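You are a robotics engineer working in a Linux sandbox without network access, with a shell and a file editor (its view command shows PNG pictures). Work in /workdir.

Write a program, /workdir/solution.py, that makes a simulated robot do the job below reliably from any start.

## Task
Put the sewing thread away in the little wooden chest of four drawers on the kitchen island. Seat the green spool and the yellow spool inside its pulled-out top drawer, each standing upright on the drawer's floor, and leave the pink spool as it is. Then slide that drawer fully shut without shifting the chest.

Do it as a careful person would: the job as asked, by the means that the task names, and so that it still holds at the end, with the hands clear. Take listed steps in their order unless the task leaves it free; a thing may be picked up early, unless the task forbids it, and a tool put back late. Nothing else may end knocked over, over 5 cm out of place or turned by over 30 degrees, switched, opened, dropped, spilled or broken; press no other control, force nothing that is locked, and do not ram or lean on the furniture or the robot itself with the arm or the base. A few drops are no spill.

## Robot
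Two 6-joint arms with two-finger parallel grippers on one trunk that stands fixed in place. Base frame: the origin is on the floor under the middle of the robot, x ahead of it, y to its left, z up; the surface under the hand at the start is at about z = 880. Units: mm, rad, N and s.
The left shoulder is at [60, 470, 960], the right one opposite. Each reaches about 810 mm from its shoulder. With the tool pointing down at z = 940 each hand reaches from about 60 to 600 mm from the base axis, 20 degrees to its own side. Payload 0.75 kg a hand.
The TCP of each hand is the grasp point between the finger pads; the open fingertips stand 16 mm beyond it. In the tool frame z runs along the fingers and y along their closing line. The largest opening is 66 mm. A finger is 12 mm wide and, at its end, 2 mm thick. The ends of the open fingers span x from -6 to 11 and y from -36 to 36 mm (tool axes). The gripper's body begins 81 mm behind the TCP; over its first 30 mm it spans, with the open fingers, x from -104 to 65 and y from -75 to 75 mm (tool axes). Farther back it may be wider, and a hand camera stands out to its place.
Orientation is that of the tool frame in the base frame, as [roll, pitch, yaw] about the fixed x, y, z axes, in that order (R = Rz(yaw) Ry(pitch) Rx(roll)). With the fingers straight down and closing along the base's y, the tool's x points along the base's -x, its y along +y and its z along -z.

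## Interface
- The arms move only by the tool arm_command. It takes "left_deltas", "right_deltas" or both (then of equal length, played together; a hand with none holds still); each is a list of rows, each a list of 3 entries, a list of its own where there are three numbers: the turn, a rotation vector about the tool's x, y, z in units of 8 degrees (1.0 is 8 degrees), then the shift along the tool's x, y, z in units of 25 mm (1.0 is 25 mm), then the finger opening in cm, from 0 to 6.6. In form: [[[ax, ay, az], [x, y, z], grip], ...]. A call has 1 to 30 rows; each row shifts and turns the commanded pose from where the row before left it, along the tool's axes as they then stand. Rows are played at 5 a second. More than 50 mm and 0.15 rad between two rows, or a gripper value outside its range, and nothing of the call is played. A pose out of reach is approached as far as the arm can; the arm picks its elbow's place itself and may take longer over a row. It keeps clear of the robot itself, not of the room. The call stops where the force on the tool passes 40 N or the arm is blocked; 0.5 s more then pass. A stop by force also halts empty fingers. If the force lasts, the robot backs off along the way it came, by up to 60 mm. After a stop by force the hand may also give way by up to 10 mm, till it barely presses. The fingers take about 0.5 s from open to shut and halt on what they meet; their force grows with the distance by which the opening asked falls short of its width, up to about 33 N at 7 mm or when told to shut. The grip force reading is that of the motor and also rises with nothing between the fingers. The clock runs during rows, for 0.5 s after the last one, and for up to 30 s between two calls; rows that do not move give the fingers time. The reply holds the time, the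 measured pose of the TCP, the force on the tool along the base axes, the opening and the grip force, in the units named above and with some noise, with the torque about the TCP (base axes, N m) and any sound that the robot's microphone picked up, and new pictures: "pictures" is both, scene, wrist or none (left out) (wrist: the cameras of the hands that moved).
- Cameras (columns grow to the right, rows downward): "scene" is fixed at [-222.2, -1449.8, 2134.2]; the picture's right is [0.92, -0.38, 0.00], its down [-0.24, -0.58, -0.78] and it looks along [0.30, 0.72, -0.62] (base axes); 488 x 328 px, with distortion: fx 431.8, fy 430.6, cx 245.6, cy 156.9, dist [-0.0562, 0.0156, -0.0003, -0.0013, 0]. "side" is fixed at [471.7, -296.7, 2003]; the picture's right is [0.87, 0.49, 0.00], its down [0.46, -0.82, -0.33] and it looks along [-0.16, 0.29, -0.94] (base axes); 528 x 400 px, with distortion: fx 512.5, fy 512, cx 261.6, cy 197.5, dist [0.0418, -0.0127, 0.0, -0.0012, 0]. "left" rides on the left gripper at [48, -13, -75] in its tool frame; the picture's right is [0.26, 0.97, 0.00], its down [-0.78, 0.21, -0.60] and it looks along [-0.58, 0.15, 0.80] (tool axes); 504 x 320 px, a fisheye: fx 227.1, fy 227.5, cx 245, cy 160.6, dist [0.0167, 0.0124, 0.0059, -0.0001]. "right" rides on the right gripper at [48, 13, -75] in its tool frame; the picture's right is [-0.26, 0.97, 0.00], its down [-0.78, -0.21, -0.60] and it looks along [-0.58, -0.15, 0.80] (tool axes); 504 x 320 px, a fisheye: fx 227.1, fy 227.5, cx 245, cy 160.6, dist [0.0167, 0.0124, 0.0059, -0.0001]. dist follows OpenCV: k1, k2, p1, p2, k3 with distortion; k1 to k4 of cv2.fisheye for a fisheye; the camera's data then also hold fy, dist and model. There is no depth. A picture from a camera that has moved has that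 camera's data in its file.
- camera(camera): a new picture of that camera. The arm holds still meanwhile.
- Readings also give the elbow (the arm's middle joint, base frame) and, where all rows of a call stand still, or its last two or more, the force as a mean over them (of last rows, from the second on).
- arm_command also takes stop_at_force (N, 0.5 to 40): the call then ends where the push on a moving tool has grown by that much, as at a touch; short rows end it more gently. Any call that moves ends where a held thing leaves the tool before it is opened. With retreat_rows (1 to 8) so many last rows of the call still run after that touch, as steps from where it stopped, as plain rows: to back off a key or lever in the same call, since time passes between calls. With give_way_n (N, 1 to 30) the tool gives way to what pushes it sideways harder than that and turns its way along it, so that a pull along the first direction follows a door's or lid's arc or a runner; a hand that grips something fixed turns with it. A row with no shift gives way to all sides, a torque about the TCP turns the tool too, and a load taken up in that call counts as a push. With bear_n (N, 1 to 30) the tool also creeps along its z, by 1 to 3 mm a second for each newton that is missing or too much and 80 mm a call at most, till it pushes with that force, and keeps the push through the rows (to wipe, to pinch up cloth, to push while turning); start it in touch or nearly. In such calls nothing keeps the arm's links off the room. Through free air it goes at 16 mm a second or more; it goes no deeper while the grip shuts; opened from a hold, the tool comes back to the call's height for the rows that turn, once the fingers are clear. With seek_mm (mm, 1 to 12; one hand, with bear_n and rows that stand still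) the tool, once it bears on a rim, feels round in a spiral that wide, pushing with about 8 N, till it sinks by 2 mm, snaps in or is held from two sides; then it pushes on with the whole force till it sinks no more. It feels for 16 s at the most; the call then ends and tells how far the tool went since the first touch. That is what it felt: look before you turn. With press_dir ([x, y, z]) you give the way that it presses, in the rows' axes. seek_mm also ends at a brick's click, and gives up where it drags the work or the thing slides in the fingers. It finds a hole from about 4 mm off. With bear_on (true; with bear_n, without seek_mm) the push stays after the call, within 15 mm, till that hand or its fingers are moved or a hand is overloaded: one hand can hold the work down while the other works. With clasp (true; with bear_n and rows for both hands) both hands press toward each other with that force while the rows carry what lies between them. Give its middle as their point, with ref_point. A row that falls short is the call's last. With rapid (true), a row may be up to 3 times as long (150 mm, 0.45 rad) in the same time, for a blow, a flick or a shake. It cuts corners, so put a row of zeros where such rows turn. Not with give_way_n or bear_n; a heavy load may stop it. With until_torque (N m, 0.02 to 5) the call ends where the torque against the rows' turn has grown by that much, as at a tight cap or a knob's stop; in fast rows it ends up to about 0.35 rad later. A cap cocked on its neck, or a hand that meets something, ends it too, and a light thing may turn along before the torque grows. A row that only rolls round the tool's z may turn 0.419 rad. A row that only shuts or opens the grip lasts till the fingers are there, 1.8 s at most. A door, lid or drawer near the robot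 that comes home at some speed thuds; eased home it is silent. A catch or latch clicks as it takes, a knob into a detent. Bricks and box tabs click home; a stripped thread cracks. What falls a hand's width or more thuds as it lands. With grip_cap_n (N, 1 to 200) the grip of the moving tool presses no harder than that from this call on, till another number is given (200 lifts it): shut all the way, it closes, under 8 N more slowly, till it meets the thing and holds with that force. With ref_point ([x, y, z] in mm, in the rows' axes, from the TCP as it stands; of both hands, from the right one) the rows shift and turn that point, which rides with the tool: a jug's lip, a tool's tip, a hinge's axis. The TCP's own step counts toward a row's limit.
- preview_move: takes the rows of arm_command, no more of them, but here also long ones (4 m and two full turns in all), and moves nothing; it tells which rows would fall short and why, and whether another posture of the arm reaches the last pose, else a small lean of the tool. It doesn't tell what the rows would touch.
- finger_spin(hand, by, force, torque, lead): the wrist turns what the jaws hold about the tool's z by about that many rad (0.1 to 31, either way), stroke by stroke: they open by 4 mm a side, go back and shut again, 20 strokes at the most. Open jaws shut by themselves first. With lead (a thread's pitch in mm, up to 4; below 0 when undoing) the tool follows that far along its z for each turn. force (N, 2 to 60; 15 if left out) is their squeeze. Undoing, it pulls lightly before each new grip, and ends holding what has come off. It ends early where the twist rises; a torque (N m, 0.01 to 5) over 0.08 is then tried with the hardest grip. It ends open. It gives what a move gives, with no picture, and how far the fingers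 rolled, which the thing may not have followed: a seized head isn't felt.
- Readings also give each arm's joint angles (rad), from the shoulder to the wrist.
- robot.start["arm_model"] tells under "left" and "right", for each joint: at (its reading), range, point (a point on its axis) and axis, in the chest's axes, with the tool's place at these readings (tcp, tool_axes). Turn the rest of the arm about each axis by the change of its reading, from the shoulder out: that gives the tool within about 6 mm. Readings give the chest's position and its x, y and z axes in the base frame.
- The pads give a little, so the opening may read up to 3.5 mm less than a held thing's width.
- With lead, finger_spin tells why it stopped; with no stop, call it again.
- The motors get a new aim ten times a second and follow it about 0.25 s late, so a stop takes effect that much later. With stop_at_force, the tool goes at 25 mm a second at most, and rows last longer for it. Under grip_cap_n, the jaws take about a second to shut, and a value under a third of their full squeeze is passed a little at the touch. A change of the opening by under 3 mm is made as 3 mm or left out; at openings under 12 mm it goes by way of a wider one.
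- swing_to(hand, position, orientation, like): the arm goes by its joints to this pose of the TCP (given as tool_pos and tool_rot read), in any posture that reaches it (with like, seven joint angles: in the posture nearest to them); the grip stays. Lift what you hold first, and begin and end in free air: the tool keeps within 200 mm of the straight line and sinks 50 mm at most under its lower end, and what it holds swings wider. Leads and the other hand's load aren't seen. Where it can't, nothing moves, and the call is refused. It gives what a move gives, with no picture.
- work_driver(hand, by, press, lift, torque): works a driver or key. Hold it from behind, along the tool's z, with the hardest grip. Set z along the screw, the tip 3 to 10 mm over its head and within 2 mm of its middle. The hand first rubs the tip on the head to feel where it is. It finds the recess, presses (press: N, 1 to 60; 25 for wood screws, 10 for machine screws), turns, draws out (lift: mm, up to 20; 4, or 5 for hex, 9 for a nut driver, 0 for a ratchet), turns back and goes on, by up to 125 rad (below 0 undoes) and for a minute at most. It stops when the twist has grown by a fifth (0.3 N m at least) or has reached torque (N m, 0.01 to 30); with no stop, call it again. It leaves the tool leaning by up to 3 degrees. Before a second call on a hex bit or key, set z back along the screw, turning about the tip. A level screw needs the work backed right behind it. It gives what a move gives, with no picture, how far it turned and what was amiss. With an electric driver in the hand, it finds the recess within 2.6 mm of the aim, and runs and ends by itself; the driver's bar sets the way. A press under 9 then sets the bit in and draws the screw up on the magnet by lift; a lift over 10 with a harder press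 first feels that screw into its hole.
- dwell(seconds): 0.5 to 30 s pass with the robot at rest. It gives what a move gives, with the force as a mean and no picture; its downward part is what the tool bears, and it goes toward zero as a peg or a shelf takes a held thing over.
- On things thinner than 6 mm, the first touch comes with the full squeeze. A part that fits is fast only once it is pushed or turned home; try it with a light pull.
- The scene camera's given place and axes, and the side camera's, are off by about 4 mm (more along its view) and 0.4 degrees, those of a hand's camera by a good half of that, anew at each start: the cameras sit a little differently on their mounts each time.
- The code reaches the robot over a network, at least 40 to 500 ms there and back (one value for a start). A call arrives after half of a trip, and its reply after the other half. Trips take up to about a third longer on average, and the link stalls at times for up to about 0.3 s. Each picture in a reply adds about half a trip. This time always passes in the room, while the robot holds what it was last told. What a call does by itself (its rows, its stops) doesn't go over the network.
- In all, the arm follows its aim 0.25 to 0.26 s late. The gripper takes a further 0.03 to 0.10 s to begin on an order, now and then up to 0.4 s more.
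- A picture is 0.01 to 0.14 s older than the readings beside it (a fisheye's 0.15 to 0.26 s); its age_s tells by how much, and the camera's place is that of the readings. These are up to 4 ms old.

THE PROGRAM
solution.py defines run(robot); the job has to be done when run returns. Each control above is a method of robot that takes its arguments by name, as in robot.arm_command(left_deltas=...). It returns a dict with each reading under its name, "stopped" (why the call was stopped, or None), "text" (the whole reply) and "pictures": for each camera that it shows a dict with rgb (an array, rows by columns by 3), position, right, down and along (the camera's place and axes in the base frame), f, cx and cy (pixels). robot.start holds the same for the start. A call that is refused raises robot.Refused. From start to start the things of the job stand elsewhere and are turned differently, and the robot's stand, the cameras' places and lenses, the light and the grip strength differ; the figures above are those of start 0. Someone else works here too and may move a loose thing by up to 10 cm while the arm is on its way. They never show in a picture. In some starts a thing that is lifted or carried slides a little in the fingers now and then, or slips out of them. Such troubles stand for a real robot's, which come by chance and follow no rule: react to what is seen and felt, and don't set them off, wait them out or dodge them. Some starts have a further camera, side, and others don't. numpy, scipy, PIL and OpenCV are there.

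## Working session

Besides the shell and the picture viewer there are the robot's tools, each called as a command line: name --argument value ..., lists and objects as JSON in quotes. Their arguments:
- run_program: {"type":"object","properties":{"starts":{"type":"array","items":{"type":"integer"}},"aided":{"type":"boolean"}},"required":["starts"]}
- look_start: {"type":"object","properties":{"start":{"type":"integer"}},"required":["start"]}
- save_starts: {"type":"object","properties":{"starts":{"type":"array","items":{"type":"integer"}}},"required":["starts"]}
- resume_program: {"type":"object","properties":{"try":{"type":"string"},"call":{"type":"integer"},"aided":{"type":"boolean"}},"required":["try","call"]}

Start 0 reads:
time: 0.0
left_tool_pos: [261.1, 126.2, 1086.8]
left_tool_rot: [3.131, -0.005, 3.141]
left_ft_force: [0.6, 0.0, -0.3]
left_ft_torque: [-0.02, -0.06, 0.0]
left_opening: 66.0
left_finger_force: 0.0
left_joint angles: [1.04, 0.148, 0.0, 1.293, 0.0, 1.712, 1.04]
left_elbow: [112.1, 381.0, 1248.1]
right_tool_pos: [329.2, -716.1, 1074.5]
right_tool_rot: [3.117, -0.026, -3.142]
right_ft_force: [0.5, -0.1, -0.3]
right_ft_torque: [-0.02, -0.02, -0.02]
right_opening: 66.0
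right_finger_force: 0.1
right_joint angles: [-0.74, 0.042, 0.0, 1.473, 0.0, 1.663, -0.74]
right_elbow: [113.0, -519.2, 1257.1]
chest position: [-0.1, 0.2, 959.9]
chest axes: [[1.0, 0.0, 0.0], [0.0, 1.0, 0.0], [0.0, 0.0, 1.0]]
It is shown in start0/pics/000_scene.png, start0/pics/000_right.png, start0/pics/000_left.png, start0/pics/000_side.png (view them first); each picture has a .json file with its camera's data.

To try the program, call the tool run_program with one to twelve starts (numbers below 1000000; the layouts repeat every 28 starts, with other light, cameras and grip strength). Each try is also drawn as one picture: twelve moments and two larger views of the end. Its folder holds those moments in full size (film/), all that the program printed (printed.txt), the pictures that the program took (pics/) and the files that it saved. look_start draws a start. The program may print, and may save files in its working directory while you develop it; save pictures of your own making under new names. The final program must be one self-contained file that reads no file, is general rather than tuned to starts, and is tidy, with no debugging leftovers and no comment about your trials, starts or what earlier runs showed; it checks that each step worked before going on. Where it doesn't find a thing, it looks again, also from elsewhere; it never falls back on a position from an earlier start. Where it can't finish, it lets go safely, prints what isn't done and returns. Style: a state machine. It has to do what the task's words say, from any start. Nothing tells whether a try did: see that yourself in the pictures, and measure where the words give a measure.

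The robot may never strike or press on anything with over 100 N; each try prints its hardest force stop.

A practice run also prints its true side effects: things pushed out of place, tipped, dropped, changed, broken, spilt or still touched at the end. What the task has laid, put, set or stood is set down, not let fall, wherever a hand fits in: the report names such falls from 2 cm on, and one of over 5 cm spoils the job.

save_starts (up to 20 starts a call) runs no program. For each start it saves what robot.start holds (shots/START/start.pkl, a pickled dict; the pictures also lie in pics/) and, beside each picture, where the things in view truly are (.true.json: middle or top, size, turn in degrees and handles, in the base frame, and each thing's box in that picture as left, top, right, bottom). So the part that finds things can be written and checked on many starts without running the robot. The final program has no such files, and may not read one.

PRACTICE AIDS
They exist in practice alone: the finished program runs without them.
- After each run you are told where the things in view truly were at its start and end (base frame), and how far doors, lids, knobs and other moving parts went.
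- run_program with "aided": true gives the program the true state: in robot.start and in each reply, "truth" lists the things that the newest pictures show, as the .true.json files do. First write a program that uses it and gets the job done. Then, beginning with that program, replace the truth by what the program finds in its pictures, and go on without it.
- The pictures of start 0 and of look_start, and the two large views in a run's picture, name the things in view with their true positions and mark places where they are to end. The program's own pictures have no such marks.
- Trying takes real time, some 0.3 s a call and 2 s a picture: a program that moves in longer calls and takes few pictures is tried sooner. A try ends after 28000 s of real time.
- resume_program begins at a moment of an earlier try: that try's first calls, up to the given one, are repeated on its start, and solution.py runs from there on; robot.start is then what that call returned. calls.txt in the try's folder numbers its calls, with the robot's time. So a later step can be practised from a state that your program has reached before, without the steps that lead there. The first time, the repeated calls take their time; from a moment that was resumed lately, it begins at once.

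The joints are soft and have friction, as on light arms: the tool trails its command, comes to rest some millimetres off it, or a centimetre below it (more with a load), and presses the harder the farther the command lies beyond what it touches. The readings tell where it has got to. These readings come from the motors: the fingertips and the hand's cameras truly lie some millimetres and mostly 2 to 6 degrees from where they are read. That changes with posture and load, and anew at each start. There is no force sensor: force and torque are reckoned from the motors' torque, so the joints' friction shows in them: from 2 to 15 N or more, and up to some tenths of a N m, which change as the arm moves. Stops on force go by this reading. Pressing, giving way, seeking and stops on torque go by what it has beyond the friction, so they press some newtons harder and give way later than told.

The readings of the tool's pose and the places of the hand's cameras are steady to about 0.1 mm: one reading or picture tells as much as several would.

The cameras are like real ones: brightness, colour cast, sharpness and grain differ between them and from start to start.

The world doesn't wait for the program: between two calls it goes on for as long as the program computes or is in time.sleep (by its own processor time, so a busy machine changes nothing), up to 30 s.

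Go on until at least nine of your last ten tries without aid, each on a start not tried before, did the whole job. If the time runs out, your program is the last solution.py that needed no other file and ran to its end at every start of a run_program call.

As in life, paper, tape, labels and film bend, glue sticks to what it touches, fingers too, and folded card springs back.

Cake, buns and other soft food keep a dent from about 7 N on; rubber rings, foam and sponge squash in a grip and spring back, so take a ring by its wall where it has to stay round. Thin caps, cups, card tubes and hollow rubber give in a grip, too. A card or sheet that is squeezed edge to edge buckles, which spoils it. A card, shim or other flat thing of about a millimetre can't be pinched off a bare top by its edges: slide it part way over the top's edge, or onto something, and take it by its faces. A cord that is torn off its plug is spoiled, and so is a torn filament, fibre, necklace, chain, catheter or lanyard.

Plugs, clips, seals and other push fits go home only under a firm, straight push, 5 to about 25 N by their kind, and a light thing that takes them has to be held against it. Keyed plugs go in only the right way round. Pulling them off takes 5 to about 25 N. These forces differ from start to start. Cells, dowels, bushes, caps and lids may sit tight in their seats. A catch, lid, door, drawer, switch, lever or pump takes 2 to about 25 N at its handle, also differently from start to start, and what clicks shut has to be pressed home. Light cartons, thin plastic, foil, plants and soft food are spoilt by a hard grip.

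```bash
cd /workdir; ls -laR . | head -50; cat start0/pics/*.json; nproc; free -g; python3 -c "import numpy, scipy, cv2, PIL; print(numpy.__version__, scipy.__version__, cv2.__version__, PIL.__version__)"; python3 --version
```

```text
.:
total 16
drwxr-xr-x  4 agent agent 4096 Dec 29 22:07 .
drwxr-xr-x 22 root  root  4096 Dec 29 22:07 ..
drwxr-xr-x  2 agent agent 4096 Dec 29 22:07 pics
drwxr-xr-x  3 agent agent 4096 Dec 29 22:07 start0

./pics:
total 8
drwxr-xr-x 2 agent agent 4096 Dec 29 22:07 .
drwxr-xr-x 4 agent agent 4096 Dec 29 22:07 ..

./start0:
total 12
drwxr-xr-x 3 agent agent 4096 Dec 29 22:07 .
drwxr-xr-x 4 agent agent 4096 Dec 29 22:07 ..
drwxr-xr-x 2 agent agent 4096 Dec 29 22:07 pics

./start0/pics:
total 1076
drwxr-xr-x 2 agent agent   4096 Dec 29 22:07 .
drwxr-xr-x 3 agent agent   4096 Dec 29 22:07 ..
-rw-r--r-- 1 agent agent    270 Jan  1  1970 000_left.json
-rw-r--r-- 1 agent agent 224640 Jan  1  1970 000_left.png
-rw-r--r-- 1 agent agent    272 Jan  1  1970 000_right.json
-rw-r--r-- 1 agent agent 233214 Jan  1  1970 000_right.png
-rw-r--r-- 1 agent agent    275 Jan  1  1970 000_scene.json
-rw-r--r-- 1 agent agent 299395 Jan  1  1970 000_scene.png
-rw-r--r-- 1 agent agent    270 Jan  1  1970 000_side.json
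-rw-r--r-- 1 agent agent 314488 Jan  1  1970 000_side.png
{"position": [214.4, 112.5, 1160.8], "right": [-0.258, 0.9661, 0.0114], "down": [0.7798, 0.2012, 0.5928], "along": [0.5704, 0.1619, -0.8053], "f": 227.1, "cx": 245.0, "cy": 160.6, "fy": 227.5, "dist": [0.0167, 0.0124, 0.0059, -0.0001], "model": "fisheye", "age_s": 0.19}{"position": [283.8, -705.6, 1149.8], "right": [0.2554, 0.9667, 0.0153], "down": [0.7922, -0.2183, 0.57], "along": [0.5542, -0.1335, -0.8216], "f": 227.1, "cx": 245.0, "cy": 160.6, "fy": 227.5, "dist": [0.0167, 0.0124, 0.0059, -0.0001], "model": "fisheye", "age_s": 0.205}{"position": [-222.2, -1449.8, 2134.2], "right": [0.9233, -0.3841, 0.0], "down": [-0.2399, -0.5766, -0.781], "along": [0.3, 0.7211, -0.6246], "f": 431.8, "cx": 245.6, "cy": 156.9, "fy": 430.6, "dist": [-0.0562, 0.0156, -0.0003, -0.0013, 0], "model": "radial", "age_s": 0.095}{"position": [471.7, -296.7, 2003.0], "right": [0.8725, 0.4887, 0.0], "down": [0.4605, -0.8222, -0.3346], "along": [-0.1635, 0.2919, -0.9424], "f": 512.5, "cx": 261.6, "cy": 197.5, "fy": 512.0, "dist": [0.0418, -0.0127, 0.0, -0.0012, 0], "model": "radial", "age_s": 0.1}2
               total        used        free      shared  buff/cache   available
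Mem:               3           0           3           0           0           3
Swap:              0           0           0
2.3.5 1.16.1 4.12.0 12.3.0
Python 3.13.15
```

View /workdir/start0/pics/000_scene.png

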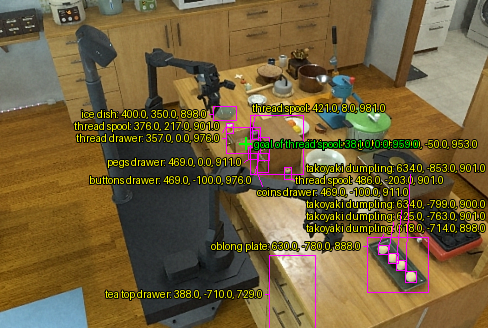

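View /workdir/start0/pics/000_side.png

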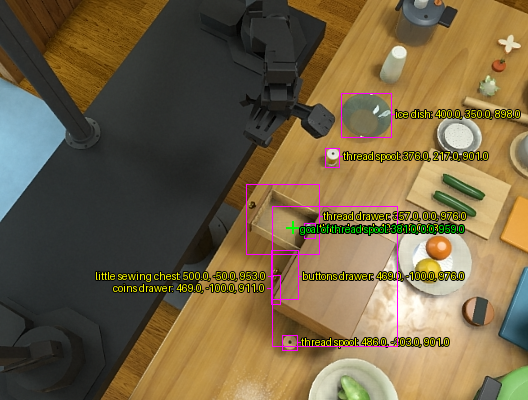

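View /workdir/start0/pics/000_left.png

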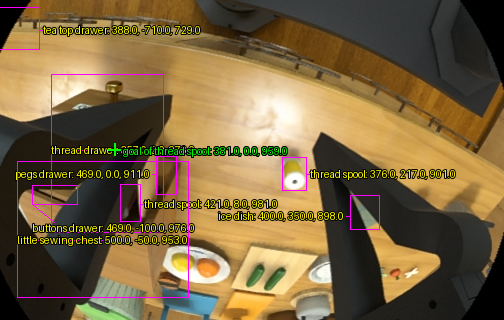

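View /workdir/start0/pics/000_right.png

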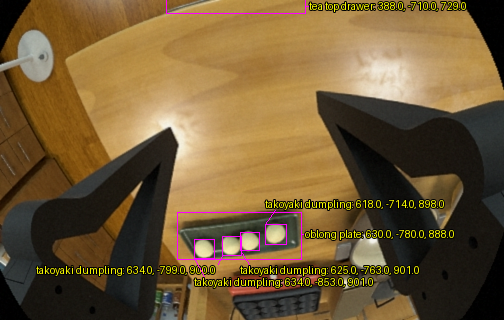

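save_starts --starts '[0,1,2,3,4,5,6,7,8,9,10,11,12,13,14,15,16,17,18,19]'

```text
shots/0: start.pkl, pics/000_scene.true.json, pics/000_right.true.json, pics/000_left.true.json, pics/000_side.true.json
shots/1: start.pkl, pics/000_scene.true.json, pics/000_right.true.json, pics/000_left.true.json, pics/000_side.true.json
shots/2: start.pkl, pics/000_scene.true.json, pics/000_right.true.json, pics/000_left.true.json, pics/000_side.true.json
shots/3: start.pkl, pics/000_scene.true.json, pics/000_right.true.json, pics/000_left.true.json, pics/000_side.true.json
shots/4: start.pkl, pics/000_scene.true.json, pics/000_right.true.json, pics/000_left.true.json, pics/000_side.true.json
shots/5: start.pkl, pics/000_scene.true.json, pics/000_right.true.json, pics/000_left.true.json, pics/000_side.true.json
shots/6: start.pkl, pics/000_scene.true.json, pics/000_right.true.json, pics/000_left.true.json, pics/000_side.true.json
shots/7: start.pkl, pics/000_scene.true.json, pics/000_right.true.json, pics/000_left.true.json, pics/000_side.true.json
shots/8: start.pkl, pics/000_scene.true.json, pics/000_right.true.json, pics/000_left.true.json, pics/000_side.true.json
shots/9: start.pkl, pics/000_scene.true.json, pics/000_right.true.json, pics/000_left.true.json, pics/000_side.true.json
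shots/10: start.pkl, pics/000_scene.true.json, pics/000_right.true.json, pics/000_left.true.json, pics/000_side.true.json
shots/11: start.pkl, pics/000_scene.true.json, pics/000_right.true.json, pics/000_left.true.json, pics/000_side.true.json
shots/12: start.pkl, pics/000_scene.true.json, pics/000_right.true.json, pics/000_left.true.json, pics/000_side.true.json
shots/13: start.pkl, pics/000_scene.true.json, pics/000_right.true.json, pics/000_left.true.json, pics/000_side.true.json
shots/14: start.pkl, pics/000_scene.true.json, pics/000_right.true.json, pics/000_left.true.json, pics/000_side.true.json
shots/15: start.pkl, pics/000_scene.true.json, pics/000_right.true.json, pics/000_left.true.json, pics/000_side.true.json
shots/16: start.pkl, pics/000_scene.true.json, pics/000_right.true.json, pics/000_left.true.json, pics/000_side.true.json
shots/17: start.pkl, pics/000_scene.true.json, pics/000_right.true.json, pics/000_left.true.json, pics/000_side.true.json
shots/18: start.pkl, pics/000_scene.true.json, pics/000_right.true.json, pics/000_left.true.json, pics/000_side.true.json
shots/19: start.pkl, pics/000_scene.true.json, pics/000_right.true.json, pics/000_left.true.json, pics/000_side.true.json
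```

save_starts --starts '[20,21,22,23,24,25,26,27,28,29,30,31,32,33,34,35,36,37,38,39]'

```text
shots/20: start.pkl, pics/000_scene.true.json, pics/000_right.true.json, pics/000_left.true.json, pics/000_side.true.json
shots/21: start.pkl, pics/000_scene.true.json, pics/000_right.true.json, pics/000_left.true.json, pics/000_side.true.json
shots/22: start.pkl, pics/000_scene.true.json, pics/000_right.true.json, pics/000_left.true.json, pics/000_side.true.json
shots/23: start.pkl, pics/000_scene.true.json, pics/000_right.true.json, pics/000_left.true.json, pics/000_side.true.json
shots/24: start.pkl, pics/000_scene.true.json, pics/000_right.true.json, pics/000_left.true.json, pics/000_side.true.json
shots/25: start.pkl, pics/000_scene.true.json, pics/000_right.true.json, pics/000_left.true.json, pics/000_side.true.json
shots/26: start.pkl, pics/000_scene.true.json, pics/000_right.true.json, pics/000_left.true.json, pics/000_side.true.json
shots/27: start.pkl, pics/000_scene.true.json, pics/000_right.true.json, pics/000_left.true.json, pics/000_side.true.json
shots/28: start.pkl, pics/000_scene.true.json, pics/000_right.true.json, pics/000_left.true.json, pics/000_side.true.json
shots/29: start.pkl, pics/000_scene.true.json, pics/000_right.true.json, pics/000_left.true.json, pics/000_side.true.json
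shots/30: start.pkl, pics/000_scene.true.json, pics/000_right.true.json, pics/000_left.true.json, pics/000_side.true.json
shots/31: start.pkl, pics/000_scene.true.json, pics/000_right.true.json, pics/000_left.true.json, pics/000_side.true.json
shots/32: start.pkl, pics/000_scene.true.json, pics/000_right.true.json, pics/000_left.true.json, pics/000_side.true.json
shots/33: start.pkl, pics/000_scene.true.json, pics/000_right.true.json, pics/000_left.true.json, pics/000_side.true.json
shots/34: start.pkl, pics/000_scene.true.json, pics/000_right.true.json, pics/000_left.true.json, pics/000_side.true.json
shots/35: start.pkl, pics/000_scene.true.json, pics/000_right.true.json, pics/000_left.true.json, pics/000_side.true.json
shots/36: start.pkl, pics/000_scene.true.json, pics/000_right.true.json, pics/000_left.true.json, pics/000_side.true.json
shots/37: start.pkl, pics/000_scene.true.json, pics/000_right.true.json, pics/000_left.true.json, pics/000_side.true.json
shots/38: start.pkl, pics/000_scene.true.json, pics/000_right.true.json, pics/000_left.true.json, pics/000_side.true.json
shots/39: start.pkl, pics/000_scene.true.json, pics/000_right.true.json, pics/000_left.true.json, pics/000_side.true.json
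```

```bash
cd /workdir; ls -la shots/0 shots/0/pics; cat shots/0/pics/000_side.true.json; echo; python3 -c "
import pickle, numpy as np
s=pickle.load(open('shots/0/start.pkl','rb'))
def show(d,ind=0):
    for k,v in d.items():
        if isinstance(v,dict):
            print(' '*ind+k+':'); show(v,ind+2)
        elif isinstance(v,np.ndarray): print(' '*ind+k, v.shape, v.dtype)
        else: print(' '*ind+k, repr(v))
show(s)
"
```

```text
shots/0:
total 2052
drwxr-xr-x  3 agent agent    4096 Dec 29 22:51 .
drwxr-xr-x 42 agent agent    4096 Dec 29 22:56 ..
drwxr-xr-x  2 agent agent    4096 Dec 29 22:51 pics
-rw-r--r--  1 agent agent 2086913 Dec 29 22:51 start.pkl

shots/0/pics:
total 1092
drwxr-xr-x 2 agent agent   4096 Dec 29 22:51 .
drwxr-xr-x 3 agent agent   4096 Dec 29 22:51 ..
-rw-r--r-- 1 agent agent    270 Jan  1  1970 000_left.json
-rw-r--r-- 1 agent agent 222837 Jan  1  1970 000_left.png
-rw-r--r-- 1 agent agent   2696 Jan  1  1970 000_left.true.json
-rw-r--r-- 1 agent agent    272 Jan  1  1970 000_right.json
-rw-r--r-- 1 agent agent 236711 Jan  1  1970 000_right.png
-rw-r--r-- 1 agent agent   2646 Jan  1  1970 000_right.true.json
-rw-r--r-- 1 agent agent    275 Jan  1  1970 000_scene.json
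-rw-r--r-- 1 agent agent 295716 Jan  1  1970 000_scene.png
-rw-r--r-- 1 agent agent   2908 Jan  1  1970 000_scene.true.json
-rw-r--r-- 1 agent agent    270 Jan  1  1970 000_side.json
-rw-r--r-- 1 agent agent 313430 Jan  1  1970 000_side.png
-rw-r--r-- 1 agent agent   2704 Jan  1  1970 000_side.true.json
{"time_s": 0.0, "things": [{"name": "thread spool", "centre": [486.0, -203.0, 901.0], "size": [28.0, 28.0, 43.0], "yaw": 19.0, "tilt": 0, "foot_top_z": [880.0, 923.0], "box": [282, 335, 297, 350]}, {"name": "thread drawer", "top": [381.0, 0.0, 959.0], "size": [78.0, 138.0], "yaw": -90.0}, {"name": "thread spool", "centre": [376.0, 217.0, 901.0], "size": [28.0, 28.0, 43.0], "yaw": -152.0, "tilt": 0, "foot_top_z": [880.0, 923.0], "box": [325, 148, 339, 167]}, {"name": "thread drawer", "centre": [357.0, 0.0, 976.0], "handles": [[284.0, 0.0, 978.0]], "moves": "slides", "axis": [-1.0, 0.0, 0.0], "now": 112.0, "shut_open": [0.0, 112.0], "box": [246, 184, 319, 254]}, {"name": "thread spool", "centre": [421.0, 8.0, 981.0], "size": [28.0, 28.0, 43.0], "yaw": 180.0, "tilt": 0, "foot_top_z": [960.0, 1003.0], "box": [304, 223, 315, 238]}, {"name": "pegs drawer", "centre": [469.0, 0.0, 911.0], "handles": [[396.0, 0.0, 913.0]], "moves": "slides", "axis": [-1.0, 0.0, 0.0], "now": -0.0, "shut_open": [0.0, 112.0]}, {"name": "buttons drawer", "centre": [469.0, -100.0, 976.0], "handles": [[396.0, -100.0, 978.0]], "moves": "slides", "axis": [-1.0, 0.0, 0.0], "now": 0.0, "shut_open": [0.0, 112.0], "box": [271, 250, 298, 299]}, {"name": "ice dish", "centre": [400.0, 350.0, 898.0], "size": [120.0, 114.0, 37.0], "yaw": 90.0, "tilt": 0, "foot_top_z": [880.0, 917.0], "box": [341, 93, 391, 137]}, {"name": "little sewing chest", "centre": [500.0, -50.0, 953.0], "size": [212.0, 160.0, 146.0], "yaw":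 -90.0, "tilt": 0, "foot_top_z": [880.0, 1026.0], "box": [272, 206, 397, 346]}, {"name": "takoyaki dumpling", "centre": [618.0, -714.0, 898.0], "size": [36.0, 36.0, 34.0], "yaw": 92.0, "tilt": 33, "foot_top_z": [872.0, 924.0]}, {"name": "takoyaki dumpling", "centre": [625.0, -763.0, 901.0], "size": [36.0, 36.0, 34.0], "yaw": 94.0, "tilt": 21, "foot_top_z": [876.0, 926.0]}, {"name": "tea top drawer", "centre": [388.0, -710.0, 729.0], "handles": [[239.0, -710.0, 790.0]], "moves": "slides", "axis": [-1.0, 0.0, 0.0], "now": 0.0, "shut_open": [0.0, 276.0]}, {"name": "coins drawer", "centre": [469.0, -100.0, 911.0], "handles": [[396.0, -100.0, 913.0]], "moves": "slides", "axis": [-1.0, 0.0, 0.0], "now": 0.0, "shut_open": [0.0, 112.0], "box": [271, 275, 280, 304]}, {"name": "takoyaki dumpling", "centre": [634.0, -799.0, 900.0], "size": [36.0, 36.0, 34.0], "yaw": 88.0, "tilt": 24, "foot_top_z": [875.0, 925.0]}, {"name": "oblong plate", "centre": [630.0, -780.0, 888.0], "size": [220.0, 105.0, 16.0], "yaw": 90.0, "tilt": 0, "foot_top_z": [880.0, 896.0]}, {"name": "takoyaki dumpling", "centre": [634.0, -853.0, 901.0], "size": [36.0, 36.0, 34.0], "yaw": 89.0, "tilt": 16, "foot_top_z": [878.0, 924.0]}]}
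stopped None
text 'time: 0.0\nleft_tool_pos: [261.1, 126.2, 1086.8]\nleft_tool_rot: [3.131, -0.005, 3.141]\nleft_ft_force: [0.6, 0.0, -0.3]\nleft_ft_torque: [-0.02, -0.06, 0.0]\nleft_opening: 66.0\nleft_finger_force: 0.0\nleft_joint angles: [1.04, 0.148, 0.0, 1.293, 0.0, 1.712, 1.04]\nleft_elbow: [112.1, 381.0, 1248.1]\nright_tool_pos: [329.2, -716.1, 1074.5]\nright_tool_rot: [3.117, -0.026, -3.142]\nright_ft_force: [0.5, -0.1, -0.3]\nright_ft_torque: [-0.02, -0.02, -0.02]\nright_opening: 66.0\nright_finger_force: 0.1\nright_joint angles: [-0.74, 0.042, 0.0, 1.473, 0.0, 1.663, -0.74]\nright_elbow: [113.0, -519.2, 1257.1]\nchest position: [-0.1, 0.2, 959.9]\nchest axes: [[1.0, 0.0, 0.0], [0.0, 1.0, 0.0], [0.0, 0.0, 1.0]]'
time 0.0
left_tool_pos [261.1, 126.2, 1086.8]
left_tool_rot [3.131, -0.005, 3.141]
left_ft_force [0.6, 0.0, -0.3]
left_ft_torque [-0.02, -0.06, 0.0]
left_opening 66.0
left_finger_force 0.0
left_joint angles [1.04, 0.148, 0.0, 1.293, 0.0, 1.712, 1.04]
left_elbow [112.1, 381.0, 1248.1]
right_tool_pos [329.2, -716.1, 1074.5]
right_tool_rot [3.117, -0.026, -3.142]
right_ft_force [0.5, -0.1, -0.3]
right_ft_torque [-0.02, -0.02, -0.02]
right_opening 66.0
right_finger_force 0.1
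right_joint angles [-0.74, 0.042, 0.0, 1.473, 0.0, 1.663, -0.74]
right_elbow [113.0, -519.2, 1257.1]
chest position [-0.1, 0.2, 959.9]
chest axes [[1.0, 0.0, 0.0], [0.0, 1.0, 0.0], [0.0, 0.0, 1.0]]
pictures:
  scene:
    position (3,) float64
    right (3,) float64
    down (3,) float64
    along (3,) float64
    f 431.8
    cx 245.6
    cy 156.9
    fy 430.6
    dist (5,) float64
    model 'radial'
    age_s 0.095
    rgb (328, 488, 3) uint8
  right:
    position (3,) float64
    right (3,) float64
    down (3,) float64
    along (3,) float64
    f 227.1
    cx 245.0
    cy 160.6
    fy 227.5
    dist (4,) float64
    model 'fisheye'
    age_s 0.205
    rgb (320, 504, 3) uint8
  left:
    position (3,) float64
    right (3,) float64
    down (3,) float64
    along (3,) float64
    f 227.1
    cx 245.0
    cy 160.6
    fy 227.5
    dist (4,) float64
    model 'fisheye'
    age_s 0.19
    rgb (320, 504, 3) uint8
  side:
    position (3,) float64
    right (3,) float64
    down (3,) float64
    along (3,) float64
    f 512.5
    cx 261.6
    cy 197.5
    fy 512.0
    dist (5,) float64
    model 'radial'
    age_s 0.1
    rgb (400, 528, 3) uint8
arm_model:
  left:
    at [1.04091, 0.14905, 0.0, 1.29277, 0.00017, 1.71217, 1.04022]
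    range [[-3.05433, 3.05433], [-1.81514, 1.22173], [0.0, 0.0], [0.03491, 3.10669], [-3.05433, 3.05433], [-1.8326, 2.19911], [-3.05433, 3.05433]]
    point [[60.0, 470.0, -48.0], [60.0, 470.0, 0.0], [60.0, 470.0, 0.0], [112.3, 380.7, 287.8], [212.5, 209.6, 313.5], [262.7, 124.0, 326.4], [262.0, 125.1, 221.6]]
    axis [[0.0, 0.0, -1.0], [0.8629, 0.5054, 0.0], [0.0, 0.0, 0.0], [0.8629, 0.5054, 0.0], [-0.5012, 0.8557, -0.1285], [0.8629, 0.5054, -0.0002], [0.0065, -0.0107, 0.9999]]
    slides [False, False, False, False, False, False, False]
    tcp [261.4, 126.2, 126.7]
    tool_axes [[-1.0, -0.0001, 0.0057], [0.0, 0.9999, 0.0107], [-0.0057, 0.0107, -0.9999]]
  right:
    at [-0.74072, 0.04241, 0.0, 1.47236, 0.0, 1.66278, -0.74037]
    range [[-3.05433, 3.05433], [-1.81514, 1.22173], [0.0, 0.0], [0.03491, 3.10669], [-3.05433, 3.05433], [-1.8326, 2.19911], [-3.05433, 3.05433]]
    point [[60.0, -470.0, -48.1], [60.0, -470.0, 0.0], [60.0, -470.0, 0.0], [113.3, -518.7, 297.2], [260.7, -653.5, 308.4], [334.4, -720.9, 314.0], [331.6, -718.3, 209.3]]
    axis [[0.0, 0.0, 1.0], [0.6748, 0.738, 0.0], [0.0, 0.0, 0.0], [0.6748, 0.738, 0.0], [0.7368, -0.6738, 0.0559], [0.6748, 0.738, -0.0001], [-0.0267, 0.0243, -0.9994]]
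    slides [False, False, False, False, False, False, False]
    tcp [329.1, -716.0, 114.4]
    tool_axes [[-0.9997, 0.0008, 0.0259], [0.0015, 0.9997, 0.0242], [-0.0259, 0.0243, -0.9994]]
```

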